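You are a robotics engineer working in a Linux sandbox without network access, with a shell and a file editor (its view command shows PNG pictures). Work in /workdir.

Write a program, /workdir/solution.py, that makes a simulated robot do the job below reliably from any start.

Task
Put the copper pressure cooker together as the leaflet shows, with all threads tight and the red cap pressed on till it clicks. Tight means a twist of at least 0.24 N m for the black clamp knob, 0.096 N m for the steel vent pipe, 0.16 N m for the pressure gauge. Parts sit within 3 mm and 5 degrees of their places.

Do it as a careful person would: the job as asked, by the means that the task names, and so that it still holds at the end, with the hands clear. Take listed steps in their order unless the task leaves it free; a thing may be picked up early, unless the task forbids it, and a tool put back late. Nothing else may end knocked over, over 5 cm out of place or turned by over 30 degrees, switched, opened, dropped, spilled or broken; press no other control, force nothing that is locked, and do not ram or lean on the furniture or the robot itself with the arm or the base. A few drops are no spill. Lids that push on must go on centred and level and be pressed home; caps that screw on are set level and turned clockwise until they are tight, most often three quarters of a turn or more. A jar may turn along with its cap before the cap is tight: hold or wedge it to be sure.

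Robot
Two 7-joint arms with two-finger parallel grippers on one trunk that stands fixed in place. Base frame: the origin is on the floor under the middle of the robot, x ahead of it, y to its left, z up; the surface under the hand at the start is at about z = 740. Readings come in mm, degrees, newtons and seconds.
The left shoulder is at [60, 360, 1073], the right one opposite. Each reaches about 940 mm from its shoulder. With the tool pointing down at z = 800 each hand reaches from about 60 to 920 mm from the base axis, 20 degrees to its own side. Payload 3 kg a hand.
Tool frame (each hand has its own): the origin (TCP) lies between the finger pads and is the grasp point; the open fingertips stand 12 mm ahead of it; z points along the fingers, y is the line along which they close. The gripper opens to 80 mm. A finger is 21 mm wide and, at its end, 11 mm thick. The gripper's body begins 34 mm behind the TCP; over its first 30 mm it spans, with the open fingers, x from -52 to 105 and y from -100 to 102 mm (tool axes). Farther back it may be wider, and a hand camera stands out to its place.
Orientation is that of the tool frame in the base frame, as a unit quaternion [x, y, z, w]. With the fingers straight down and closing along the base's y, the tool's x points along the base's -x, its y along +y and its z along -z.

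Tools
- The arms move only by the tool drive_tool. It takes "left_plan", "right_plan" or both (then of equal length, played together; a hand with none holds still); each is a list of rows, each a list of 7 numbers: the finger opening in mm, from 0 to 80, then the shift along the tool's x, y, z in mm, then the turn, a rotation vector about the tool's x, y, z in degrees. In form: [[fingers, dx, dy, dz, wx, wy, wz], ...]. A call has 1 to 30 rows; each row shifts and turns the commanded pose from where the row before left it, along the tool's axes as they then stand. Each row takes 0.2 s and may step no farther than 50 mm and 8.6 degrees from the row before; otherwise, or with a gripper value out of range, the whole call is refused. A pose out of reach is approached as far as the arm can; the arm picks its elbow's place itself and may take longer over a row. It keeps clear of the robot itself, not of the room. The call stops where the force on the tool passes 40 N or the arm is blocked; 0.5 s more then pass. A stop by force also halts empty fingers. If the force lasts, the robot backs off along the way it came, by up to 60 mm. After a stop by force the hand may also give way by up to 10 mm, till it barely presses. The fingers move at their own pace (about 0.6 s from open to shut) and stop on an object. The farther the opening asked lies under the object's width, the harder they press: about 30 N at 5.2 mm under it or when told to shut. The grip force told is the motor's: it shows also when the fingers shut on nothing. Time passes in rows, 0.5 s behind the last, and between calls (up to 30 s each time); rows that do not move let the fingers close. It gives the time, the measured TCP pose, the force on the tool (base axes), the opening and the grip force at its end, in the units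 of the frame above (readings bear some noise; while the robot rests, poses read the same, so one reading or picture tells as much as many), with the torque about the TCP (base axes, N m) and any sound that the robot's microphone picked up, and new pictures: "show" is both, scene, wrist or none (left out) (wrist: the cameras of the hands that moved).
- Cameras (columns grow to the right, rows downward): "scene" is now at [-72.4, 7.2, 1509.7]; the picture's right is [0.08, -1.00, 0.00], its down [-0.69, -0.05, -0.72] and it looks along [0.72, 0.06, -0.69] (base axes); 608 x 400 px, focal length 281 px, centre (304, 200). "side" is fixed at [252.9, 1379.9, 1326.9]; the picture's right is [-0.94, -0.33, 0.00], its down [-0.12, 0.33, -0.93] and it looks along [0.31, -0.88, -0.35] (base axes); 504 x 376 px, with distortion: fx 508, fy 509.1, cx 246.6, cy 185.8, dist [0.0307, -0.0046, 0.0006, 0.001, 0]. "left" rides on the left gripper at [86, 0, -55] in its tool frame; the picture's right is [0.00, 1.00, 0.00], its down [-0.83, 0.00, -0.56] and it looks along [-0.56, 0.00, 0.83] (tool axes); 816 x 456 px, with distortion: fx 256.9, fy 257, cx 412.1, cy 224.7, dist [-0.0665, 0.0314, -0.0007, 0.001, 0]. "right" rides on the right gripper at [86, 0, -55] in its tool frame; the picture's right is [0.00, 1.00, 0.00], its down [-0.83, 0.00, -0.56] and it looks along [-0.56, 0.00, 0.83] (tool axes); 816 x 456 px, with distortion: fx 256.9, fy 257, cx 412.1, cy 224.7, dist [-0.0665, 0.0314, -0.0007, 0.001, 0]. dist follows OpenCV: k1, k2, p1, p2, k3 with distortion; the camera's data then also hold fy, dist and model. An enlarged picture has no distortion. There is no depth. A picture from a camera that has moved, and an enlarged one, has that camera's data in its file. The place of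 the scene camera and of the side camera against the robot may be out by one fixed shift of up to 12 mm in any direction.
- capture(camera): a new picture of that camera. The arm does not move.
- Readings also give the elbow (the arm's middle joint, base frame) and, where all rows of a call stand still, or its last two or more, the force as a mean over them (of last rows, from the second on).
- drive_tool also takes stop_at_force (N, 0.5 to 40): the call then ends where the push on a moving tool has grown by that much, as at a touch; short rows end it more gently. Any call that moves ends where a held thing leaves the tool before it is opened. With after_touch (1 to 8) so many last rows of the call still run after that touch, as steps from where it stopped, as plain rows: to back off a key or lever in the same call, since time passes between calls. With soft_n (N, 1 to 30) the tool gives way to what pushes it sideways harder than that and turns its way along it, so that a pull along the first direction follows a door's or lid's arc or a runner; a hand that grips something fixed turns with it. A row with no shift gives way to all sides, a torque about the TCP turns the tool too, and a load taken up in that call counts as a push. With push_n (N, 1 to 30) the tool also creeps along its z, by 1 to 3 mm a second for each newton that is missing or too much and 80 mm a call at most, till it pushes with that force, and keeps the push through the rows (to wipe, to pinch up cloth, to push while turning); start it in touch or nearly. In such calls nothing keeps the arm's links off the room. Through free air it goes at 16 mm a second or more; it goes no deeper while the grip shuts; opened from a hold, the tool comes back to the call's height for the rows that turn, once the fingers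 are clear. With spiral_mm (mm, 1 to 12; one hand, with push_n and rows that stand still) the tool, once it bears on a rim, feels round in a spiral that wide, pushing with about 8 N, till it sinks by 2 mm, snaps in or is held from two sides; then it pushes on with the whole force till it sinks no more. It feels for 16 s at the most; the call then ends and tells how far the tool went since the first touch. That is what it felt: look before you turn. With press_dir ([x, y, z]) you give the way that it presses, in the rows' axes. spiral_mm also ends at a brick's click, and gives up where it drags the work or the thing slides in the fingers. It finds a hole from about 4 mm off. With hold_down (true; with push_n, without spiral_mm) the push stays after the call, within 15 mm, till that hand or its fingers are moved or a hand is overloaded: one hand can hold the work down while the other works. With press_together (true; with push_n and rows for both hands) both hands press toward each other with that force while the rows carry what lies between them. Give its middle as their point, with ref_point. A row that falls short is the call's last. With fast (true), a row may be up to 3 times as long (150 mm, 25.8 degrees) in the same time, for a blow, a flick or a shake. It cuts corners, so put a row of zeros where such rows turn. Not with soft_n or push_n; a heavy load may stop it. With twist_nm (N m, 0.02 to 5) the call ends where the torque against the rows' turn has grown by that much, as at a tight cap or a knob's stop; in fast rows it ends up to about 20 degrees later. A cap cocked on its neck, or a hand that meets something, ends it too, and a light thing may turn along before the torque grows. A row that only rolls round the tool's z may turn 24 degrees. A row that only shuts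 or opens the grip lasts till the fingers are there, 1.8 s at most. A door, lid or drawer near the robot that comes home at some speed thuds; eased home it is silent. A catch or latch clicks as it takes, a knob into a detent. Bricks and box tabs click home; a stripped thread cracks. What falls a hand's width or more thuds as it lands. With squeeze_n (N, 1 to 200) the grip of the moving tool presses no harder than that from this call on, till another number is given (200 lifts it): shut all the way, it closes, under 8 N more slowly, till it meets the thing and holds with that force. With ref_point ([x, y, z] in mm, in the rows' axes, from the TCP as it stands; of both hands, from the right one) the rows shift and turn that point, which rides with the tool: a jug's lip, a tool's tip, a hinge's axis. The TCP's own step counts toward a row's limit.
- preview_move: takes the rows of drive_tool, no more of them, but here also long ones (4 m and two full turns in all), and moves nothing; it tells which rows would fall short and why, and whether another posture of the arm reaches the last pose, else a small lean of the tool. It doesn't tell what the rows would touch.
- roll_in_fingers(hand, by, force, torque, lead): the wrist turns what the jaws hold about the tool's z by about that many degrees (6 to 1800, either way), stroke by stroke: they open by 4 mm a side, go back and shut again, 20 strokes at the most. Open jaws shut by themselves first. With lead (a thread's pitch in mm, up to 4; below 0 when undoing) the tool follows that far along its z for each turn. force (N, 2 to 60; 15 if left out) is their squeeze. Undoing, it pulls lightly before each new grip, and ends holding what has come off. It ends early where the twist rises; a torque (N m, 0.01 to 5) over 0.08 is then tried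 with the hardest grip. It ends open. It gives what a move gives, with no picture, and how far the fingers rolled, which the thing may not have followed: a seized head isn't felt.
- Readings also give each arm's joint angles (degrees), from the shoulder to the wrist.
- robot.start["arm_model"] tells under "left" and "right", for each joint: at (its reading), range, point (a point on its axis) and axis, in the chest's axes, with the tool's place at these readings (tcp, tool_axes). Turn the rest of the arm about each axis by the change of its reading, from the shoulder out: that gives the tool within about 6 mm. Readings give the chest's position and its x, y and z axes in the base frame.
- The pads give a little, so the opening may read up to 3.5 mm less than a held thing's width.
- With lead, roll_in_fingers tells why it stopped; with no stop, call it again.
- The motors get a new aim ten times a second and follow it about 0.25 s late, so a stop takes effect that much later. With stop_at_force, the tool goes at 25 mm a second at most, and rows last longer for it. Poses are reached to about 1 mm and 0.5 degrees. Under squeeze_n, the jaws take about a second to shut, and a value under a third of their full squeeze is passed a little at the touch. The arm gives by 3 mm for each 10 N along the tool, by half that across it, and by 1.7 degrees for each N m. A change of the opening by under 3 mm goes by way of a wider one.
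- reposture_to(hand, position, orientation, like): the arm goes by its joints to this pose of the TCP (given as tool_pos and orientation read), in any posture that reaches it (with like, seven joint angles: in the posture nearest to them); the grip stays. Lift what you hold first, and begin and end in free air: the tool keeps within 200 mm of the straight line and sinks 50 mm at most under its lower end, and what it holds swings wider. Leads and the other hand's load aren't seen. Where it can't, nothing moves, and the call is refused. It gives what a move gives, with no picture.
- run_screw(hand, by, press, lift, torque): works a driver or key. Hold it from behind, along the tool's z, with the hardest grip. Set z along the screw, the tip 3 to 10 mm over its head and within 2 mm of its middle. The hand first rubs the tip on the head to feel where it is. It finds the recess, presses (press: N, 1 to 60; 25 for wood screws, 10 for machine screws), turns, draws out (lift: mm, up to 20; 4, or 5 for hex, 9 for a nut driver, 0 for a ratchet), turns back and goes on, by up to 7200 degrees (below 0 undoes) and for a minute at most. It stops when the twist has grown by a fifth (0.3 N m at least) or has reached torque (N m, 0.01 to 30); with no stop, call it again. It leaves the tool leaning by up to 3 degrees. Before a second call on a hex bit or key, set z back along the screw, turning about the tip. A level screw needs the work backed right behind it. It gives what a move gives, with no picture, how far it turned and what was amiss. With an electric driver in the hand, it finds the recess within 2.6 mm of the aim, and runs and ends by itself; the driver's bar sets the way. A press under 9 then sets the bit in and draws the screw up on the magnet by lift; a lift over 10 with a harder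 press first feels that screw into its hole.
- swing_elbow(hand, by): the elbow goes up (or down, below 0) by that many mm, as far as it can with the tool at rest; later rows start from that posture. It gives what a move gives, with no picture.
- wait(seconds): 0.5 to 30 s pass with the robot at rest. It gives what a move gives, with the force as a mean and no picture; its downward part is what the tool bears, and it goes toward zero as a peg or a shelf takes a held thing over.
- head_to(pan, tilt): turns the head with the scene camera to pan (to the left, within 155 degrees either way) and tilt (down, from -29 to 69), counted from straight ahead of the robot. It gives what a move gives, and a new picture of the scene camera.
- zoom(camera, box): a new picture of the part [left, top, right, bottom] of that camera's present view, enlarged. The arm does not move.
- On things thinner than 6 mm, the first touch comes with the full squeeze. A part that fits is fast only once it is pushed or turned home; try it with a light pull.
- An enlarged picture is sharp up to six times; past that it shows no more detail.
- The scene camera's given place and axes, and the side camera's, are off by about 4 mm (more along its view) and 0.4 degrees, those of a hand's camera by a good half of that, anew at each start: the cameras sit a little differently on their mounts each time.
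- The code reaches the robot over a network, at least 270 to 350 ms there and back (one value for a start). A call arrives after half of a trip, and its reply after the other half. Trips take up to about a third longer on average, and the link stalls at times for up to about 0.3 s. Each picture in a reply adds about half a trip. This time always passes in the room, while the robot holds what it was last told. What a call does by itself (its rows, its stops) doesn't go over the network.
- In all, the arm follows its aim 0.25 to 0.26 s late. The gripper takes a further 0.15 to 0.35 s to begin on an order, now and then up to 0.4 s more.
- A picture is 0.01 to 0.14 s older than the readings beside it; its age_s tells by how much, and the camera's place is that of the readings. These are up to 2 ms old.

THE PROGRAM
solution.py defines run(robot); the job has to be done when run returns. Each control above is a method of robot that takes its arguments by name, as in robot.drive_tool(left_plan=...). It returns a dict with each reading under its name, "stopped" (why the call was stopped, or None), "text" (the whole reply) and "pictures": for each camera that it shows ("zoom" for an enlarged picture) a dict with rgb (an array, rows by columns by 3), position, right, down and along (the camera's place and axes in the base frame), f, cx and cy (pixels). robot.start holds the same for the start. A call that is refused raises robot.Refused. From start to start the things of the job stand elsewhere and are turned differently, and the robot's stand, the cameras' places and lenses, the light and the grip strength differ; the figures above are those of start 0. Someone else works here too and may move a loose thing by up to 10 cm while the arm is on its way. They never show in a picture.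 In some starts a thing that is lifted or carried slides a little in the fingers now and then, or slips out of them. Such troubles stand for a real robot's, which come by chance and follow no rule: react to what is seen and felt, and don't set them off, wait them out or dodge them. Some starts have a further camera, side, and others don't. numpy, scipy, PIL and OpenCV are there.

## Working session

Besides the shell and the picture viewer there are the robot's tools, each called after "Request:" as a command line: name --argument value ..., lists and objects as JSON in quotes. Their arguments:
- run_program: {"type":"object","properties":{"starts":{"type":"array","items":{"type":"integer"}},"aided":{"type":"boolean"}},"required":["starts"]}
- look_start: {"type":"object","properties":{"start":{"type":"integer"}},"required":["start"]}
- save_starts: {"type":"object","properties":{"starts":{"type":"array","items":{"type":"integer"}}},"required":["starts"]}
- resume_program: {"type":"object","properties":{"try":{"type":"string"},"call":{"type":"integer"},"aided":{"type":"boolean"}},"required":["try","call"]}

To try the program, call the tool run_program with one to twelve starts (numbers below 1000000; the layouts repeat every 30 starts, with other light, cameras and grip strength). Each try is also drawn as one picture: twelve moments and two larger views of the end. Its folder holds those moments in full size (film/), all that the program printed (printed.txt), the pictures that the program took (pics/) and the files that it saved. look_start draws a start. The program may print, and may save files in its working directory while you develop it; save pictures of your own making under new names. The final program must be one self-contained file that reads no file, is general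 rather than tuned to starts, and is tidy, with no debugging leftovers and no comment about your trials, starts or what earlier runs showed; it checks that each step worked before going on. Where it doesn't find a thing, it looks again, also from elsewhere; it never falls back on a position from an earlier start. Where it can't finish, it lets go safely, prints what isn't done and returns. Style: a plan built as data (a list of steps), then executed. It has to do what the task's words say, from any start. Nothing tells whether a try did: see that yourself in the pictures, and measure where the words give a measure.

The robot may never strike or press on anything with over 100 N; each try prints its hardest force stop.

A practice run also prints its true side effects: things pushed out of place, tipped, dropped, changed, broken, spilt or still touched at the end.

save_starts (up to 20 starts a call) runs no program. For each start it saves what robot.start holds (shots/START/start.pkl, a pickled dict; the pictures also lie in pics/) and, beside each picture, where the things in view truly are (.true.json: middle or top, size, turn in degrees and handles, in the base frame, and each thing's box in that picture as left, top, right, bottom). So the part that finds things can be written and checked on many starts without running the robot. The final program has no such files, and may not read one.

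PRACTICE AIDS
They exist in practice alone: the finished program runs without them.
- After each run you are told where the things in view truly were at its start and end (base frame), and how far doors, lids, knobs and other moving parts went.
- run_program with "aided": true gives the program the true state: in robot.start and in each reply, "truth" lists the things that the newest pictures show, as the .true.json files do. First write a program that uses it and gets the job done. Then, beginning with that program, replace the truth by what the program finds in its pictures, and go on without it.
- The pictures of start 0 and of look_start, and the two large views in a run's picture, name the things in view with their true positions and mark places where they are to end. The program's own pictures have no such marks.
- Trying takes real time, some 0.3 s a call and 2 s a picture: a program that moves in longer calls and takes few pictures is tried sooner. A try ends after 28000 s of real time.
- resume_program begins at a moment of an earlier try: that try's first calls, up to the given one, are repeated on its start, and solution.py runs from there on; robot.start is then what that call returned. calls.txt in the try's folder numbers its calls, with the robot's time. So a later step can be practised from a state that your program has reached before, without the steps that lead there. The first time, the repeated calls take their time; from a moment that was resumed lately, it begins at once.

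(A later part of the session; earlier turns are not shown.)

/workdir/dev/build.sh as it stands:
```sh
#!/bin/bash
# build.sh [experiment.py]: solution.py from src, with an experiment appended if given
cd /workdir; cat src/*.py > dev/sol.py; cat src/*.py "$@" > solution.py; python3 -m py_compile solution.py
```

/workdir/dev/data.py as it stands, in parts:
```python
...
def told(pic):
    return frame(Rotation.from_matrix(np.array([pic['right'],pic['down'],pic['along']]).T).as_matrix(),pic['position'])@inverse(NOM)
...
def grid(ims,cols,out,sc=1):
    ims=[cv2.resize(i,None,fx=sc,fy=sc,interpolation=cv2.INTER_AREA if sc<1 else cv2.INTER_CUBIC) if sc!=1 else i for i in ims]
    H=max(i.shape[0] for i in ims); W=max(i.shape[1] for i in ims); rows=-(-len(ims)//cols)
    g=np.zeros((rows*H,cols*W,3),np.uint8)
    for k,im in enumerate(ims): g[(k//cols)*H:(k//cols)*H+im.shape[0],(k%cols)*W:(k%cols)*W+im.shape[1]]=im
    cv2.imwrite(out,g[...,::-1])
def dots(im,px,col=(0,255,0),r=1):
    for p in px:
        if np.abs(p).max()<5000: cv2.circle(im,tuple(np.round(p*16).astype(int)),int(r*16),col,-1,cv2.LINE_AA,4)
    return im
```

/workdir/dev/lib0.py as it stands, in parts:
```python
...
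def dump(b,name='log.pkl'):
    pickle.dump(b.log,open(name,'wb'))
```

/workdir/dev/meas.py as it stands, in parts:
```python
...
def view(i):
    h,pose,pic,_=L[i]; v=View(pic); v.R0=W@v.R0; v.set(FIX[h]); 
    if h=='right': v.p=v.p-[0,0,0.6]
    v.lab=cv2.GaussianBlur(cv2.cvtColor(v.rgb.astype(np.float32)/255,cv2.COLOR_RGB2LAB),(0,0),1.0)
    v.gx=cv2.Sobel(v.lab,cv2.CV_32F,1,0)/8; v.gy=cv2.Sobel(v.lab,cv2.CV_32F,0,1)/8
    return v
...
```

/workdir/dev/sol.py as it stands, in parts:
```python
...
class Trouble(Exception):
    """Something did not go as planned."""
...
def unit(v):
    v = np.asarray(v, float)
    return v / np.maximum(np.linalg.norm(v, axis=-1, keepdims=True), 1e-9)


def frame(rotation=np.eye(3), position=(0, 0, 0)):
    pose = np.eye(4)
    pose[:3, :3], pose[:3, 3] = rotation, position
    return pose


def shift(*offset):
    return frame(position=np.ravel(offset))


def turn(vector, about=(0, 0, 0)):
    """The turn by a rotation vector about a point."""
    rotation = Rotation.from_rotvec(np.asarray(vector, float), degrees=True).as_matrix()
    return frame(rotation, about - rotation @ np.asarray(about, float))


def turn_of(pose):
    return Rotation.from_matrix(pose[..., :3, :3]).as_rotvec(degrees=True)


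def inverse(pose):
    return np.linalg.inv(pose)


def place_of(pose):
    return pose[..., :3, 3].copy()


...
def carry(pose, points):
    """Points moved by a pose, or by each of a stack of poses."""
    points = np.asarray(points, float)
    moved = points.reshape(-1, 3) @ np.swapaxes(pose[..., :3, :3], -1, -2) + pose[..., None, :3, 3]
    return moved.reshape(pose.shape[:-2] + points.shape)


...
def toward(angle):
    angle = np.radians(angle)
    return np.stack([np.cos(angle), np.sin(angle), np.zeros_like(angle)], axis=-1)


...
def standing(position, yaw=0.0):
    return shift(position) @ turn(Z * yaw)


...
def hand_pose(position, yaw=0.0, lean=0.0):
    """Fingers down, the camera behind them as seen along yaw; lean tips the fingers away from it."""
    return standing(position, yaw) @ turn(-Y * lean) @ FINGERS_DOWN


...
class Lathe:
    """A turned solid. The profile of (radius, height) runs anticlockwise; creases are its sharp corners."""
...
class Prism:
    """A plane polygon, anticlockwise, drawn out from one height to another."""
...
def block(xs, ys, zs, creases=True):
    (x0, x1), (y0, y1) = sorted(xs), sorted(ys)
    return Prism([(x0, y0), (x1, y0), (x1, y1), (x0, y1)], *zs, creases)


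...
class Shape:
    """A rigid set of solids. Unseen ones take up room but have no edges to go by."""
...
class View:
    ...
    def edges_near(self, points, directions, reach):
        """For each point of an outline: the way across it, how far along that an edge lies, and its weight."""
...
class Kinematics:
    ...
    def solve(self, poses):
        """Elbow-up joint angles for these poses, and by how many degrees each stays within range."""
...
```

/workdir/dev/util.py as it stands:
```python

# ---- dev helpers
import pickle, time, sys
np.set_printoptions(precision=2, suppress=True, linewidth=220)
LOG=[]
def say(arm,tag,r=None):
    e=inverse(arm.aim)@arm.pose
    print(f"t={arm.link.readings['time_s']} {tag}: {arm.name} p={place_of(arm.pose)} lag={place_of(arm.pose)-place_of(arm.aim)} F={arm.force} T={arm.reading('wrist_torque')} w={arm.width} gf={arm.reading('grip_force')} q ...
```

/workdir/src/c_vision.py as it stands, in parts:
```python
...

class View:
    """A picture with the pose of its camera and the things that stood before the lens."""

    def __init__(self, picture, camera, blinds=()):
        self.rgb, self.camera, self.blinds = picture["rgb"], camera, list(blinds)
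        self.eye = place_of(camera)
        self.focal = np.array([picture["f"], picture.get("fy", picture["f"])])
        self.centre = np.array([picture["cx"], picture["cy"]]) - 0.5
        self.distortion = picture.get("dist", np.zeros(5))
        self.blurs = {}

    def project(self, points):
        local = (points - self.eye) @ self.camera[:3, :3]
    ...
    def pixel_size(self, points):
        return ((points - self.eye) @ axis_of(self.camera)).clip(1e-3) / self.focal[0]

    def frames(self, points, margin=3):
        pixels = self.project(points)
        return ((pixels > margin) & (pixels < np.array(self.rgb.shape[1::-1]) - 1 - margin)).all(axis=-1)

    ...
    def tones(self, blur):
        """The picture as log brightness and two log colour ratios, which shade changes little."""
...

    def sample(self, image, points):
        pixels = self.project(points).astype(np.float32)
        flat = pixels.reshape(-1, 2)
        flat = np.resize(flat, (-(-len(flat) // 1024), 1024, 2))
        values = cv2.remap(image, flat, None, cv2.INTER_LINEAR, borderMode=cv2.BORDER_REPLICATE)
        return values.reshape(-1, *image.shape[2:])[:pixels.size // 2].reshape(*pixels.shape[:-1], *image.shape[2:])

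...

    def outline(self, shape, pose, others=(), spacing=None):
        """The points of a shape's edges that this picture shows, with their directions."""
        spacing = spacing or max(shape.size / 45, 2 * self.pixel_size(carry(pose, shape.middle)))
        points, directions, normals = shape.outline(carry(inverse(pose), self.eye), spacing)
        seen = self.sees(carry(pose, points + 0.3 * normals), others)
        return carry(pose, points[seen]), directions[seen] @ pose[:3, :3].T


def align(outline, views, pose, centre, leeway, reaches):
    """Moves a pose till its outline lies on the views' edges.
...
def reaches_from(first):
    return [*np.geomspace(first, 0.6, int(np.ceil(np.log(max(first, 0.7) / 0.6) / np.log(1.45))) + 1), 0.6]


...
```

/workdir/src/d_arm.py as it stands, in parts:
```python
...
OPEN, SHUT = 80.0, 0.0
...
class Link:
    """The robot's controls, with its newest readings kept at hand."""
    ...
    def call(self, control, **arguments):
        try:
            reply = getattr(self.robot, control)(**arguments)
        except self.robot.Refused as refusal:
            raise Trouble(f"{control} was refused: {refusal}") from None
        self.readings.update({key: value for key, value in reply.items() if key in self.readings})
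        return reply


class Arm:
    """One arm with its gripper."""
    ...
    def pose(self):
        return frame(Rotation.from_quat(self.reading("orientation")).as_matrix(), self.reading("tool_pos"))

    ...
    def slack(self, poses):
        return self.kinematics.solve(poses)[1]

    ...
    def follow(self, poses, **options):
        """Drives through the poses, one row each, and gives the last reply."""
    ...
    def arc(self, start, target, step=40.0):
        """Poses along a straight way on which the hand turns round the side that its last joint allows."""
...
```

```bash
cd /workdir/dev && cat > t1.py <<'EOF'
from data import *
for s in (0,1,3):
  D=pickle.load(open(f'/workdir/runs/006_start{s}/log.pkl','rb'))
  for h in ('left','right'):
    E=[e for e in D['log'] if e['hand']==h]
    print(s,h)
    for e in E[:14]:
        t=told(e['pic']); print('  ',place_of(e['pose']).round(),place_of(e['pose'])-place_of(t),turn_of(e['pose']@inverse(t))) if s==0 else None
    d=np.array([place_of(e['pose'])-place_of(told(e['pic'])) for e in E]); print(d.mean(0),d.std(0))
EOF
python3 t1.py
```

```text
0 left
   [ 620.  474. 1001.] [ 0.12 -0.12  0.35] [0.11 0.03 0.06]
   [ 762.  476. 1002.] [-0.3   0.18  0.16] [0.05 0.12 0.05]
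   [ 740.  255. 1000.] [0.01 0.44 0.11] [0.12 0.11 0.03]
   [ 621.  254. 1001.] [-0.46  0.5   0.07] [0.16 0.08 0.08]
   [648. 546. 930.] [0.06 0.2  0.12] [0.11 0.02 0.06]
   [652. 546. 930.] [ 0.18  0.15 -0.1 ] [0.12 0.03 0.06]
   [651. 546. 930.] [-0.03 -0.27  0.19] [ 0.1  -0.08  0.05]
   [651. 546. 931.] [-0.23  0.31  0.15] [0.14 0.13 0.11]
   [650. 546. 901.] [-0.05  0.41  0.07] [0.15 0.09 0.08]
   [708. 547. 932.] [0.16 0.21 0.36] [0.04 0.07 0.12]
   [651. 546. 932.] [-0.06  0.16  0.34] [0.22 0.08 0.13]
   [651. 545. 930.] [-0.06  0.08  0.14] [0.12 0.   0.05]
   [591. 547. 891.] [ 0.05  0.22 -0.2 ] [ 0.02  0.12 -0.03]
   [591. 547. 891.] [ 0.05  0.22 -0.2 ] [ 0.02  0.12 -0.03]
[-0.02  0.2   0.07] [0.16 0.18 0.18]
0 right
   [ 618. -182. 1002.] [-0.75  0.74 -0.33] [ 0.08 -0.04  0.08]
   [ 758. -187. 1001.] [-0.71  0.23 -0.17] [ 0.07  0.   -0.01]
   [ 739.   38. 1000.] [-0.81  0.43 -0.28] [0.05 0.12 0.01]
   [ 620.   35. 1001.] [-0.82  0.19 -0.3 ] [0.08 0.1  0.06]
   [ 651. -258.  930.] [-0.79  0.23 -0.77] [0.11 0.12 0.07]
   [ 650. -249.  929.] [-0.47  0.15 -0.48] [ 0.13  0.05 -0.01]
   [ 649. -254.  932.] [-1.28  0.12 -0.18] [0.06 0.06 0.07]
   [ 650. -254.  931.] [-1.02  0.16 -0.64] [ 0.1   0.04 -0.05]
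   [ 650. -255.  902.] [-0.86  0.5  -0.63] [0.07 0.14 0.04]
   [ 709. -255.  932.] [-0.57  0.38 -0.67] [0.09 0.03 0.08]
   [ 649. -255.  933.] [-0.76  0.48 -0.42] [ 0.13  0.09 -0.03]
   [ 650. -255.  931.] [-0.61  0.36 -0.61] [0.16 0.13 0.07]
   [ 590. -255.  891.] [-0.92  0.21 -0.81] [0.15 0.09 0.06]
   [ 590. -255.  891.] [-0.92  0.21 -0.71] [0.15 0.09 0.06]
[-0.83  0.3  -0.54] [0.18 0.16 0.21]
1 left
[-0.09 -0.02  0.57] [0.18 0.14 0.18]
1 right
[-0.36 -1.16 -0.54] [0.15 0.17 0.27]
3 left
[0.19 0.21 0.45] [0.16 0.15 0.14]
3 right
[-0.77  1.2   0.1 ] [0.19 0.19 0.1 ]
```

```bash
cd /workdir && python3 - <<'EOF'
import re
s=open('src/c_vision.py').read()
s=s.replace('''    def sample(self, image, points):''','''    def grain(self, blur):
        """Per pixel, how clearly an edge runs there and in which way, as a vector of twice its angle."""
        return grain_of(self.tones(max(0.6 * blur, 0.7)), blur)

    def sample(self, image, points):''')
s=s.replace('''class View:
''','''def grain_of(tones, blur):
    across, down = (cv2.Sobel(tones, cv2.CV_32F, *order) * (blur / 8) for order in ((1, 0), (0, 1)))
    xx, yy, xy = (across * across).sum(-1), (down * down).sum(-1), (across * down).sum(-1)
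    grain = np.stack([xx - yy, 2 * xy], axis=-1) / (xx + yy + 0.03 ** 2)[..., None]
    return cv2.GaussianBlur(grain, (0, 0), 0.6 * blur)


class View:
''')
s=s.replace('''    def outline(self, shape, pose, others=(), spacing=None):''','''    def match(self, points, directions, offsets, blur):
        """How well an outline lies on edges after each of these shifts; blur is in mm."""
        run = unit(self.project(points + 0.1 * directions) - self.project(points))
        wanted = np.c_[run[:, 1] ** 2 - run[:, 0] ** 2, -2 * run[:, 0] * run[:, 1]]
        grain = self.grain(max(blur / np.median(self.pixel_size(points)), 1.0))
        moved = points + offsets[:, None]
        return ((self.sample(grain, moved) * wanted).sum(-1) * self.frames(moved)).mean(axis=1)

    def outline(self, shape, pose, others=(), spacing=None):''')
s+='''

def lattice(*steps):
    return np.stack(np.meshgrid(*steps, indexing="ij"), axis=-1).reshape(-1, len(steps)).astype(float)


def spread(half, step):
    return np.arange(-round(half / step), round(half / step) + 1) * step
'''
open('src/c_vision.py','w').write(s)
EOF
cat > src/e_camera.py <<'EOF'


# ---------------------------------------------------------------------------------------------
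# The hand and its camera
# ---------------------------------------------------------------------------------------------

TOLD_MOUNT = frame(Rotation.from_euler("xyz", [-34.2, 0, 90], degrees=True).as_matrix(), [85.6, 0, -54.4])
PAD_EDGES = np.array([[(9.31, 9.09, -4.5), (9.31, 9.09, 8.5)], [(8.0, 7.77, -5.92), (-8.0, 7.77, -5.92)],
                      [(-8.78, 0.7, -5.15), (-8.84, 6.0, -5.27)], [(5.8, 1.0, 12.17), (5.89, 7.3, 12.28)],
                      [(9.36, 13.89, -4.5), (9.29, 13.78, 8.5)]])
NARROWEST_ZOOM = 136


def finger_blocks(width):
    steps = [((0.0, 14.0), (-6.0, 12.6)), ((7.0, 20.0), (-14.0, -6.0)), ((10.0, 26.5), (-34.0, -14.0))]
    return [block((-10.0, 10.0), side * (width / 2 + np.array(ys)), zs) for side in (1, -1) for ys, zs in steps]


def pad_outline(pose):
    """Points and directions of the sharp edges of the open fingers."""
    ends = np.concatenate([(PAD_EDGES + Y * OPEN / 2) * [1, side, 1] for side in (1, -1)])
    along = np.linspace(0, 1, 12)[:, None, None]
    points = ends[:, 0] * (1 - along) + ends[:, 1] * along
    directions = np.broadcast_to(unit(ends[:, 1] - ends[:, 0]), points.shape)
    return carry(pose, points.reshape(-1, 3)), directions.reshape(-1, 3) @ pose[:3, :3].T


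class Camera:
    """The camera on one hand."""

    def __init__(self, arm):
        self.arm, self.mount, self.biases = arm, TOLD_MOUNT, []
        self.lens = arm.link.readings["pictures"][arm.name]
        self.picture_size = np.array(self.lens["rgb"].shape[1::-1])

    def picture(self, box=None):
        if box is None:
            return self.arm.link.call("capture", camera=self.arm.name)["pictures"][self.arm.name]
        return self.arm.link.call("zoom", camera=self.arm.name, box=box)["pictures"]["zoom"]

    def view_from(self, tool):
        """What the camera would frame with the hand at that pose."""
        return View(self.lens, tool @ self.mount, tool=tool)

    def box_round(self, points, tool):
        pixels = self.view_from(tool).project(points).clip(0, self.picture_size)
        shape = self.picture_size / self.picture_size[0]
        size = shape * np.clip((np.ptp(pixels, axis=0) / shape).max() + 6, NARROWEST_ZOOM, self.picture_size[0])
        corner = ((pixels.min(axis=0) + pixels.max(axis=0) - size) / 2).clip(0, self.picture_size - size)
        return [int(v) for v in (*corner, *(corner + size))]

    def look(self, points=None):
        """A new view, enlarged round the points if there are any."""
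        arm = self.arm
        picture = self.picture(None if points is None else self.box_round(points, arm.pose))
        axes = Rotation.from_matrix(np.array([picture["right"], picture["down"], picture["along"]]).T)
        told = frame(axes.as_matrix(), picture["position"]) @ inverse(TOLD_MOUNT)
        bias = np.r_[place_of(arm.pose) - place_of(told), turn_of(arm.pose @ inverse(told))]
        if not self.biases or np.abs(bias - self.biases[-1]).max() > 0.02:
            self.biases.append(bias)
        bias = np.median(self.biases, axis=0)
        tool = shift(bias[:3]) @ turn(bias[3:], place_of(told)) @ told
        hand = Shape(*finger_blocks(arm.width), block((-35, 35), (-102, 102), (-100, -34)))
        return View(picture, tool @ self.mount, tool, [(hand, tool)])

    def calibrate(self):
        """Finds how the camera sits on its mount from the edges of the open fingers."""
        here = np.eye(4)
        points, directions = pad_outline(here)
        margin = lattice(*[(-7, 7)] * 3)
        both = View(self.picture(self.box_round((points[:, None] + margin).reshape(-1, 3), here)), self.mount)
        offsets = lattice(spread(8, 0.8), spread(8, 0.8), spread(15, 1.5)) @ self.mount[:3, :3].T
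        seeming = shift(offsets[both.match(points, directions, offsets, 1.0).argmax()])
        points = carry(seeming, points)
        views = [View(self.picture(self.box_round(points[side * points[:, 1] > 0], here)), self.mount) for side in (1, -1)]

        def outline(view, pose):
            edge, way = pad_outline(pose)
            return edge[view.frames(edge)], way[view.frames(edge)]

        seeming, support = align(outline, views, seeming, place_of(self.mount), (5, 5, 5, 0.1, 0.1, 0.3), reaches_from(1.5))
        if support < 0.5:
            raise Trouble(f"the {self.arm.name} camera does not make out its fingers")
        self.mount = inverse(seeming) @ self.mount
EOF
python3 - <<'EOF'
s=open('/workdir/src/c_vision.py').read()
s=s.replace('''    """A picture with the pose of its camera and the things that stood before the lens."""

    def __init__(self, picture, camera, blinds=()):
        self.rgb, self.camera, self.blinds = picture["rgb"], camera, list(blinds)''','''    """A picture with the poses of its camera and hand, and the things that stood before the lens."""

    def __init__(self, picture, camera, tool=None, blinds=()):
        self.rgb, self.camera, self.tool, self.blinds = picture["rgb"], camera, tool, list(blinds)''')
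open('/workdir/src/c_vision.py','w').write(s)
s=open('/workdir/src/d_arm.py').read()
s=s.replace('''        self.readings.update({key: value for key, value in reply.items() if key in self.readings})''','''        self.readings.update({key: value for key, value in reply.items() if key != "pictures"})''')
open('/workdir/src/d_arm.py','w').write(s)
EOF
cat > dev/e5.py <<'EOF'
def run(robot):
    link=Link(robot); arms={h:Arm(link,h) for h in ('left','right')}; cams={h:Camera(a) for h,a in arms.items()}
    T={}
    for t in robot.start['truth']: T.setdefault(t['name'].split()[-1],[]).append(t)
    def go(a,P): a.follow(a.arc(a.aim,P)+[P,P])
    def snap(h,tag,c,r):
        v=cams[h].look(np.array(c)+lattice(*[(-r,r)]*3)*[1,1,.8]); v.blurs={}
        LOG.append(dict(hand=h,tag=tag,centre=c,rgb=v.rgb,camera=v.camera,tool=v.tool,focal=v.focal,c=v.centre,width=arms[h].width))
    def orbit(h,tag,c,r,dist,elev,azs,zmin=815):
        a=arms[h]; c=np.array(c,float)
        for az in azs:
            eye=c+dist*(toward(az)*np.cos(np.radians(elev))+Z*np.sin(np.radians(elev)))
            lean=np.clip(90-elev-34-15,-30,15)
            P=hand_pose((0,0,0),az+180,lean); P=shift(eye-place_of(P@cams[h].mount))@P
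            if P[2,3]<zmin: P[2,3]=zmin
            if a.slack(P)[0]<8: continue
            up=lambda Q:shift(0,0,max(0,930-Q[2,3]))@Q
            go(a,up(a.aim)); go(a,up(P)); go(a,P); snap(h,tag,c,r)
    try:
        for h,a in arms.items():
            go(a,hand_pose((430,a.side*520,1020))); go(a,hand_pose((600,a.side*400,1000)))
            t=time.process_time(); cams[h].calibrate(); print(h,place_of(cams[h].mount)-place_of(TOLD_MOUNT),turn_of(inverse(TOLD_MOUNT)@cams[h].mount),time.process_time()-t)
            go(a,hand_pose((430,a.side*520,1020)))
        h='left'
        for tag,i in (('knob',0),('knob',1),('cap',0),('pipe',0),('weight',0),('gauge',0)):
            c=T[tag][i]['centre']
            orbit(h,tag,c,22,230,20,(180,130,230)); orbit(h,tag,c,22,170,50,(160,90)); orbit(h,tag,c,22,190,85,(180,),900)
        c=np.array(T['pot'][0]['centre'],float)
        orbit(h,'stud',c+[0,108,40],30,230,20,(180,135,90),880); orbit(h,'stud',c+[0,108,40],30,170,55,(180,90,135),880);orbit(h,'stud',c+[0,108,40],30,170,85,(180,),880)
        orbit(h,'stud2',c+[0,-108,40],30,230,20,(180,225),880); orbit(h,'stud2',c+[0,-108,40],30,170,55,(180,135),880)
        orbit(h,'pot',c,100,330,35,(180,135,90),880); orbit(h,'pot',c,100,270,80,(180,90),880)
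        c=T['trivet'][0]['centre']; orbit(h,'trivet',c,55,250,35,(180,135,90),880); orbit(h,'trivet',c,55,220,70,(180,135),880)
        c=T['ring'][0]['centre']; orbit(h,'ring',c,70,250,25,(180,135),830); orbit(h,'ring',c,70,220,70,(180,135),880)
        go(arms[h],shift(0,0,100)@arms[h].aim); go(arms[h],hand_pose((430,520,1020)))
        h='right'; c=T['lid'][0]['centre']
        orbit(h,'lid',c,70,260,18,(180,135,225,270)); orbit(h,'lid',c,70,230,50,(180,135,225,270,90),850); orbit(h,'lid',c,90,230,85,(180,),850)
        for k in range(8):
            p=np.array(c)+toward(k*45.)*60-Z*5
            orbit(h,'lidzoom',p,30,220,25,(200,),830)
        c=T['insert'][0]['centre']
        orbit(h,'insert',c,60,260,18,(200,235,270),840); orbit(h,'insert',c,60,230,50,(180,225,270),870)
    finally:
        pickle.dump(dict(log=LOG,truth=robot.start['truth']),open('log.pkl','wb'))
EOF
dev/build.sh dev/util.py dev/e5.py; python3 -c "
import pickle,json
print(open('/workdir/shots/0/pics/000_scene.true.json').read()[:2500])"
```

```text
{"time_s": 0.0, "things": [{"name": "copper cooker pot", "centre": [740.0, 146.0, 800.0], "size": [252.0, 181.0, 120.0], "yaw": -90.0, "tilt": 0, "foot_top_z": [740.0, 860.0], "box": [250, 165, 317, 210]}, {"name": "cross trivet", "centre": [851.0, 349.0, 748.0], "size": [134.0, 134.0, 16.0], "yaw": -47.0, "tilt": 0, "foot_top_z": [740.0, 756.0], "box": [227, 174, 250, 185]}, {"name": "steel steamer insert", "centre": [883.0, -63.0, 771.0], "size": [144.0, 144.0, 62.0], "yaw": -103.0, "tilt": 0, "foot_top_z": [740.0, 802.0], "box": [320, 161, 354, 188]}, {"name": "blue sealing ring", "centre": [752.0, 483.0, 745.0], "size": [171.0, 171.0, 11.0], "yaw": -65.0, "tilt": 0, "foot_top_z": [740.0, 751.0], "box": [182, 176, 225, 206]}, {"name": "steel cooker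 lid", "centre": [701.0, -266.0, 764.0], "size": [250.0, 180.0, 49.0], "yaw": 127.0, "tilt": 0, "foot_top_z": [740.0, 789.0], "handles": [[701.0, -266.0, 781.0]], "box": [364, 193, 414, 227]}, {"name": "brass valve weight", "centre": [594.0, 119.0, 761.0], "size": [27.0, 27.0, 26.0], "yaw": -87.0, "tilt": 0, "foot_top_z": [748.0, 774.0], "box": [283, 217, 291, 226]}, {"name": "black clamp knob", "centre": [584.0, 366.0, 749.0], "size": [36.0, 36.0, 19.0], "yaw": -5.0, "tilt": 0, "foot_top_z": [740.0, 759.0], "box": [214, 217, 224, 225]}, {"name": "black clamp knob", "centre": [732.0, 499.0, 749.0], "size": [36.0, 36.0, 19.0], "yaw": 54.0, "tilt": 0, "foot_top_z": [740.0, 759.0], "box": [194, 188, 202, 196]}, {"name": "steel vent pipe", "centre": [597.0, 198.0, 764.0], "size": [20.0, 20.0, 32.0], "yaw": -106.0, "tilt": 0, "foot_top_z": [748.0, 780.0], "box": [263, 215, 268, 224]}, {"name": "red safety cap", "centre": [576.0, 255.0, 756.0], "size": [21.0, 21.0, 16.0], "yaw": 15.0, "tilt": 0, "foot_top_z": [748.0, 764.0], "box": [246, 221, 252, 227]}, {"name": "pressure gauge", "centre": [593.0, 21.0, 771.0], "size": [38.0, 38.0, 46.0], "yaw": -90.0, "tilt": 0, "foot_top_z": [748.0, 794.0], "box": [309, 213, 320, 227]}]}
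```

Request:
run_program --starts '[0]' --aided true

```text
start 0: the program ran to its end; ended at 574 s after 314 calls; force stops 1, the hardest at 40 N; side effects: none; picture: runs/007_start0/film.png
truly, at the start (base frame, mm): copper cooker pot middle [740.0, 146.0, 800.0], turned -90.0 degrees; cross trivet middle [851.0, 349.0, 748.0], turned -47.0 degrees; steel steamer insert middle [883.0, -63.0, 771.0], turned -103.0 degrees; blue sealing ring middle [752.0, 483.0, 745.0], turned -65.0 degrees; steel cooker lid middle [701.0, -266.0, 764.0], turned 127.0 degrees; brass valve weight middle [594.0, 119.0, 761.0], turned -87.0 degrees; black clamp knob middle [584.0, 366.0, 749.0], turned -5.0 degrees; black clamp knob middle [732.0, 499.0, 749.0], turned 54.0 degrees; steel vent pipe middle [597.0, 198.0, 764.0], turned -106.0 degrees; red safety cap middle [576.0, 255.0, 756.0], turned 15.0 degrees; pressure gauge middle [593.0, 21.0, 771.0], turned -90.0 degrees
truly, at the end (base frame, mm): copper cooker pot middle [740.0, 146.0, 800.0], turned -90.0 degrees; cross trivet middle [851.0, 349.0, 748.0], turned -47.0 degrees; steel steamer insert middle [883.0, -63.0, 771.0], turned -103.0 degrees; blue sealing ring middle [730.0, 540.0, 745.0], turned -65.0 degrees; steel cooker lid middle [701.0, -266.0, 764.0], turned 127.0 degrees; brass valve weight middle [594.0, 119.0, 761.0], turned -87.0 degrees; black clamp knob middle [584.0, 366.0, 749.0], turned -5.0 degrees; black clamp knob middle [732.0, 499.0, 749.0], turned 54.0 degrees; steel vent pipe middle [597.0, 198.0, 764.0], turned -106.0 degrees; red safety cap middle [576.0, 255.0, 756.0], turned 15.0 degrees; pressure gauge middle [593.0, 21.0, 771.0], turned -90.0 degrees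; leaflet middle [1104.0, 146.0, 873.0], turned -90.0 degrees
left [ 1.6   1.72 -2.64] [-0.    0.    0.02] 0.9869945920000001
right [ 2.36  1.42 -1.11] [ 0.   -0.06  0.13] 0.8751549029999999
```

```bash
cd /workdir/dev && grep -n -i "stop" ../runs/007_start0/calls.txt | head; cat >> data.py <<'EOF'
def load7(path='/workdir/runs/007_start0/log.pkl'):
    D=pickle.load(open(path,'rb')); out=[]
    for e in D['log']:
        v=View(dict(rgb=e['rgb'],f=e['focal'][0],fy=e['focal'][1],cx=e['c'][0]+.5,cy=e['c'][1]+.5),e['camera'],e['tool'],[(Shape(*finger_blocks(e['width']),block((-35,35),(-102,102),(-100,-34))),e['tool'])])
        v.tag=e['tag']; v.at=np.array(e['centre'],float); out.append(v)
    return out
def label(im,t):
    im=im.copy(); cv2.putText(im,str(t),(4,22),0,0.8,(255,255,0),2); return im
EOF
python3 -c "
from data import *
V=load7(); print([(i,v.tag) for i,v in enumerate(V)])
grid([label(v.rgb[:,180:636],i) for i,v in enumerate(V) if v.tag in ('knob','cap','pipe','weight','gauge')],6,'../v/m.png',0.62)
"
```

```text
[(0, 'knob'), (1, 'knob'), (2, 'knob'), (3, 'knob'), (4, 'knob'), (5, 'knob'), (6, 'knob'), (7, 'knob'), (8, 'knob'), (9, 'knob'), (10, 'knob'), (11, 'cap'), (12, 'cap'), (13, 'cap'), (14, 'cap'), (15, 'cap'), (16, 'cap'), (17, 'pipe'), (18, 'pipe'), (19, 'pipe'), (20, 'pipe'), (21, 'pipe'), (22, 'pipe'), (23, 'weight'), (24, 'weight'), (25, 'weight'), (26, 'weight'), (27, 'weight'), (28, 'weight'), (29, 'gauge'), (30, 'gauge'), (31, 'gauge'), (32, 'gauge'), (33, 'gauge'), (34, 'stud'), (35, 'stud'), (36, 'stud'), (37, 'stud'), (38, 'stud'), (39, 'stud'), (40, 'stud2'), (41, 'stud2'), (42, 'stud2'), (43, 'stud2'), (44, 'pot'), (45, 'pot'), (46, 'pot'), (47, 'pot'), (48, 'trivet'), (49, 'trivet'), (50, 'trivet'), (51, 'ring'), (52, 'ring'), (53, 'ring'),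 (54, 'ring'), (55, 'lid'), (56, 'lid'), (57, 'lid'), (58, 'lid'), (59, 'lid'), (60, 'lid'), (61, 'lid'), (62, 'lid'), (63, 'lid'), (64, 'lid'), (65, 'lidzoom'), (66, 'lidzoom'), (67, 'lidzoom'), (68, 'lidzoom'), (69, 'lidzoom'), (70, 'lidzoom'), (71, 'lidzoom'), (72, 'lidzoom'), (73, 'insert'), (74, 'insert')]
```

View /workdir/v/m.png

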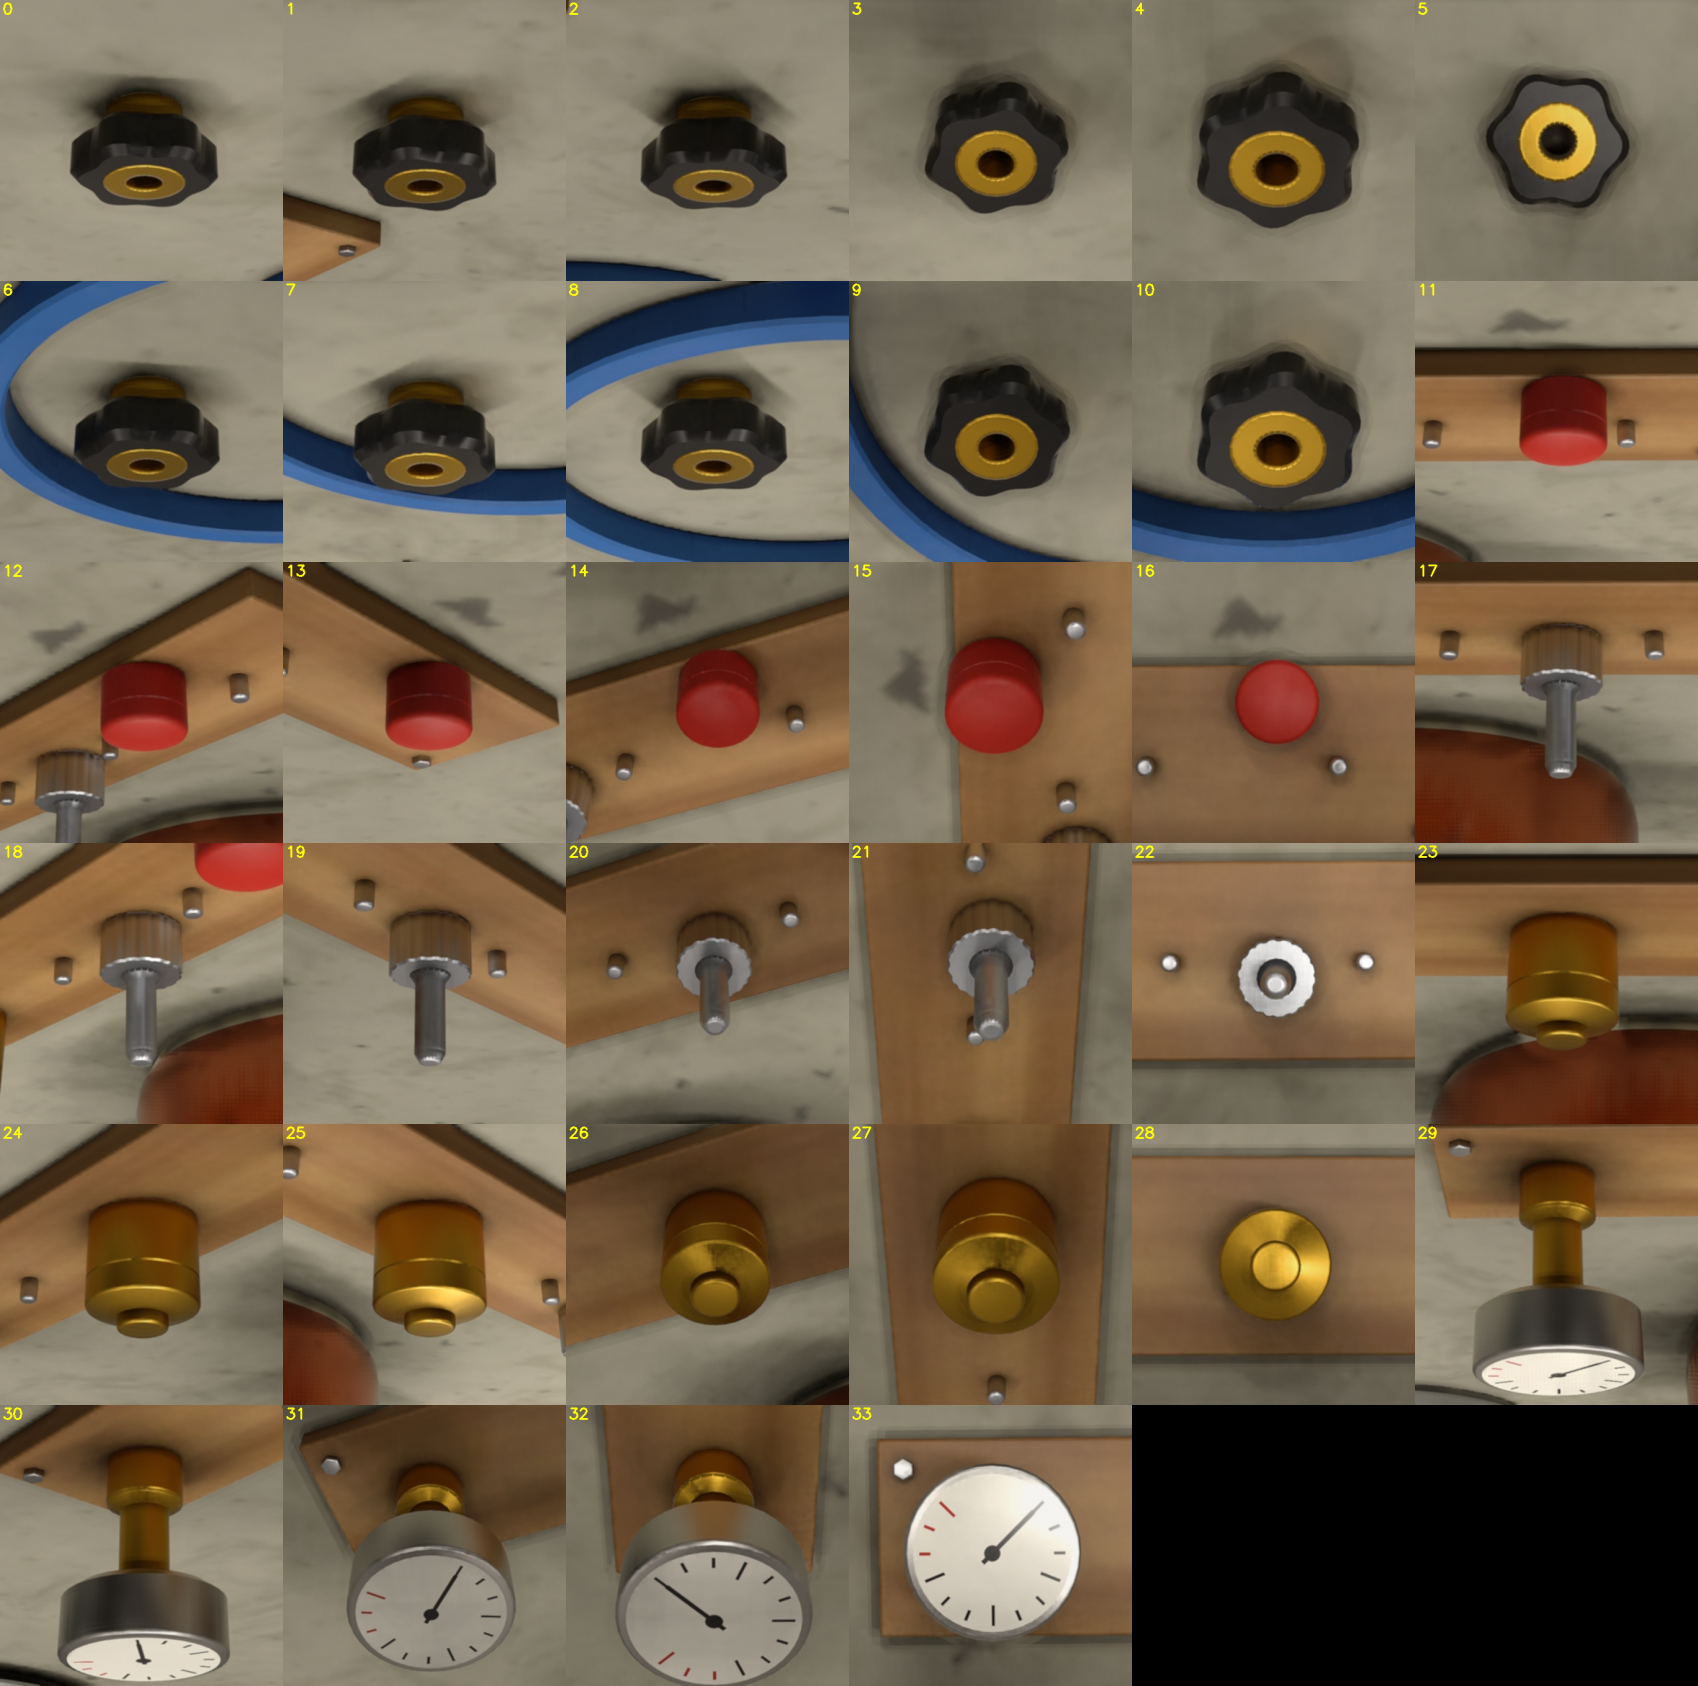

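```bash
cd /workdir/dev && cat > tune.py <<'EOF'
from data import *
from scipy.spatial import cKDTree
def tune(make,p,pose,views,free=(0,1,5),reaches=(1.5,1.2,1,.8,.6,.5,.5,.4),spacing=1.0,fixed=(),others=()):
    p=dict(p); names=[k for k in p if k not in fixed]; p0=dict(p)
    for reach in reaches:
        sh=make(**p); A=[];b=[];W=[]
        pert=[make(**{**p,k:p[k]+.1}) for k in names]
        for v in views:
            pts,d=v.outline(sh,pose,others,spacing)
            if len(pts)<5: continue
            a,o,w=v.edges_near(pts,d,reach); cols=[]
            for s2 in pert:
                q,_=v.outline(s2,pose,others,spacing); dist,i=cKDTree(q).query(pts); cols.append(np.where(dist<.25,((q[i]-pts)*a).sum(1)/.1,0))
            G=np.c_[a,np.radians(np.cross(pts-place_of(pose),a))][:,list(free)]
            A.append(np.c_[G,np.array(cols).T]); b.append(o); W.append(w)
        A,b,W=map(np.concatenate,(A,b,W)); x=np.zeros(A.shape[1])
        for _ in range(6):
            t=W/(1+((b-A@x)/(.35*reach))**2)**2
            x=np.linalg.solve(A.T@(t[:,None]*A)+1.0*np.eye(len(x))*np.r_[[.01]*len(free),[1]*len(names)],A.T@(t*b))
        ch=np.zeros(6); ch[list(free)]=x[:len(free)]; pose=shift(ch[:3])@turn(ch[3:],place_of(pose))@pose
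        for k,dx in zip(names,x[len(free):]): p[k]+=dx
    sd=np.sqrt(np.diag(np.linalg.inv(A.T@(t[:,None]*A)+1e-3*np.eye(len(x)))))[len(free):]*.5
    print({k:round(float(v),2) for k,v in p.items()},'weak:',[k for k,s in zip(names,sd) if s>.3]); print(place_of(pose),turn_of(pose),'support',np.mean(W*(np.abs(b-A@x)<.3)).round(2))
    return p,pose
def over(v,sh,pose,others=(),spacing=None,r=1,crop=None):
    im=v.rgb.copy(); pts,_=v.outline(sh,pose,others,spacing); dots(im,v.project(pts),r=r)
    return im if crop is None else im[:,crop[0]:crop[1]]
def lathe(prof,creases=(),at=(0,0)): return Lathe(prof,creases,at)
EOF
cat > m1.py <<'EOF'
from tune import *
V=load7(); ims=[]
def lobes(r,a): 
    t=np.arange(48)*7.5; return (toward(t)*(r+a*np.cos(np.radians(6*t)))[:,None])[:,:2]
def knob(rh=9.6,z0=7,z1=17.5,z2=18.8,r=16.7,a=1.3,c=1.5,rb=9.8,ri=4.3,zb=19):
    return Shape(Prism(lobes(r,a),z0,z1,False),Lathe([(ri,0),(rh,0),(rh,z0+1),(rb,z0+2),(rb,zb),(ri,zb)],(4,5)))
def cap(r=10.5,h=16,c=1.2,cz=1.2): return Shape(Lathe([(0,0),(r,0),(r,h-cz),(r-c,h),(0,h)],(3,)))
def pipe(r=10,h=12,rp=3.6,top=32,c=1,cz=1.2): return Shape(Lathe([(0,0),(r,0),(r,h),(rp,h),(rp,top-cz),(rp-c,top),(0,top)],(2,3)))
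def weight(r=13.5,h=19,rb=6,hb=23,top=26): return Shape(Lathe([(0,0),(r,0),(r,h),(rb,hb),(rb,top),(0,top)],(2,3,4)))
def gauge(r=9,h=10,rs=6,hs=12,z0=32,R=19,z1=45,rd=18,top=46): return Shape(Lathe([(0,0),(r,0),(r,h),(rs,hs),(rs,z0),(R,z0),(R,z1),(rd,top),(0,top)],(2,3,6,7)))
import inspect
for make,idx,pose,free in ((knob,range(0,6),standing((584,366,740),-5),(0,1,5)),(knob,range(6,11),standing((732,499,740),54),(0,1,5)),(cap,range(11,17),standing((576,255,748)),(0,1)),(pipe,range(17,23),standing((597,198,748)),(0,1)),(weight,range(23,29),standing((594,119,748)),(0,1)),(gauge,range(29,34),standing((593,21,748)),(0,1))):
    p={k:v.default for k,v in inspect.signature(make).parameters.items()}
    vs=[V[i] for i in idx]
    p,pose=tune(make,p,pose,vs,free)
    ims+=[over(vs[i],make(**p),pose,spacing=1.5,crop=(200,616)) for i in (0,3)]
grid(ims,4,'../v/m.png')
EOF
time python3 m1.py
```

```text
{'rh': 9.54, 'z0': 8.45, 'z1': 17.41, 'z2': 18.8, 'r': 17.05, 'a': 0.14, 'c': 1.5, 'rb': 9.8, 'ri': 4.16, 'zb': 18.61} weak: ['z2', 'c']
[583.65 365.52 740.  ] [ 0.    0.   -3.35] support 0.54
{'rh': 9.62, 'z0': 9.34, 'z1': 17.18, 'z2': 18.8, 'r': 17.63, 'a': 0.08, 'c': 1.5, 'rb': 9.83, 'ri': 4.36, 'zb': 18.47} weak: ['z2', 'c']
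[732.21 498.51 740.  ] [ 0.    0.   47.54] support 0.59
{'r': 10.31, 'h': 13.38, 'c': 0.03, 'cz': 1.44} weak: ['cz']
[576.14 254.78 748.  ] [0. 0. 0.] support 0.82
{'r': 9.9, 'h': 11.18, 'rp': 3.55, 'top': 31.83, 'c': 1.1, 'cz': 1.88} weak: ['cz']
[596.84 198.1  748.  ] [0. 0. 0.] support 0.62
{'r': 13.3, 'h': 20.36, 'rb': 5.75, 'hb': 22.68, 'top': 25.09} weak: []
[594.11 118.73 748.  ] [0. 0. 0.] support 0.85
{'r': 9.28, 'h': 9.9, 'rs': 5.71, 'hs': 12.46, 'z0': 33.56, 'R': 18.93, 'z1': 45.06, 'rd': 16.86, 'top': 45.89} weak: []
[593.51  20.58 748.  ] [0. 0. 0.] support 0.74
real	0m18.760s
user	0m18.318s
sys	0m0.471s
```

View /workdir/v/m.png

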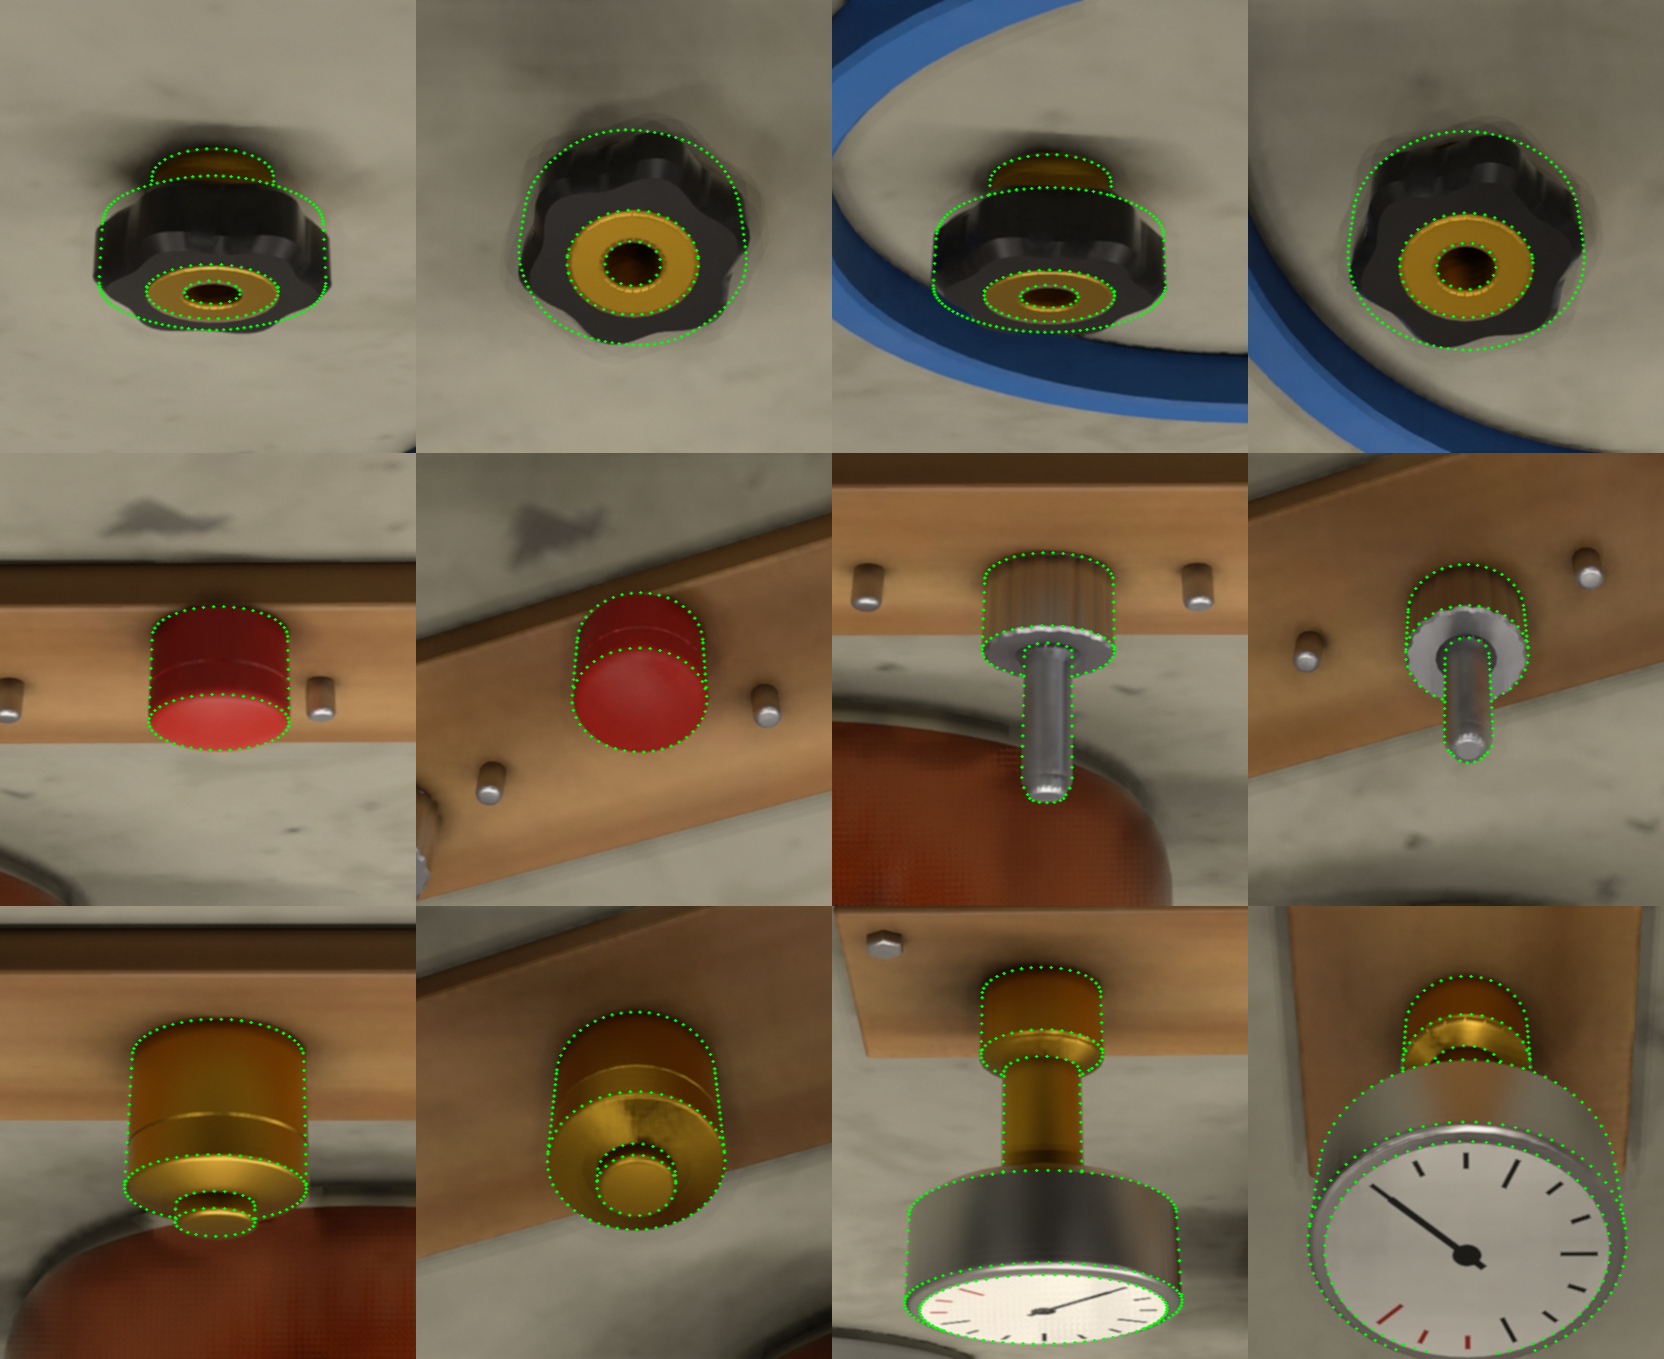

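```bash
cd /workdir/dev && cat > m1.py <<'EOF'
from tune import *
V=load7(); ims=[]
def lobes(r,a): 
    t=np.arange(36)*10.; return (toward(t)*(r-a*np.cos(np.radians(6*t)))[:,None])[:,:2]
def knob(rh=9.6,z0=8,z1=17.5,r=16.7,a=1.3,rb=9.8,ri=4.3,zb=18.6):
    return Shape(Prism(lobes(r,a),z0,z1,False),Lathe([(ri,0),(rh,0),(rh,z0+1),(rb,z0+2),(rb,zb),(ri,zb)],(4,5)))
def cap(r=10.3,h=13.5,top=15.5,r2=6): return Shape(Lathe([(0,0),(r,0),(r,h),(r2,top),(0,16)],(2,)))
import inspect
for make,idx,pose,free in ((knob,range(0,6),standing((584,366,740),-5),(0,1,5)),(knob,range(6,11),standing((732,499,740),54),(0,1,5)),(cap,range(11,17),standing((576,255,748)),(0,1))):
    p={k:v.default for k,v in inspect.signature(make).parameters.items()}
    vs=[V[i] for i in idx]
    p,pose=tune(make,p,pose,vs,free)
    ims+=[over(vs[i],make(**p),pose,spacing=1.5,crop=(200,616)) for i in (0,3)]
grid(ims,6,'../v/m.png',.7)
grid([label(V[i].rgb,i) for i in (34,35,36,37,38,39,40,42,44,45,46,47,48,49,50,51,53,73,74)],4,'../v/m2.png',0.55)
EOF
time python3 m1.py
```

```text
{'rh': 9.55, 'z0': 9.63, 'z1': 16.84, 'r': 16.63, 'a': 1.26, 'rb': 9.8, 'ri': 4.16, 'zb': 18.61} weak: []
[583.66 365.5  740.  ] [ 0.    0.   -4.71] support 0.77
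{'rh': 9.63, 'z0': 9.41, 'z1': 17.08, 'r': 16.57, 'a': 1.29, 'rb': 9.84, 'ri': 4.32, 'zb': 18.47} weak: []
[732.2  498.51 740.  ] [ 0.    0.   54.26] support 0.75
{'r': 10.31, 'h': 13.25, 'top': 15.17, 'r2': 6.1} weak: ['top', 'r2']
[576.15 254.79 748.  ] [0. 0. 0.] support 0.84
real	0m7.310s
user	0m7.223s
sys	0m0.275s
```

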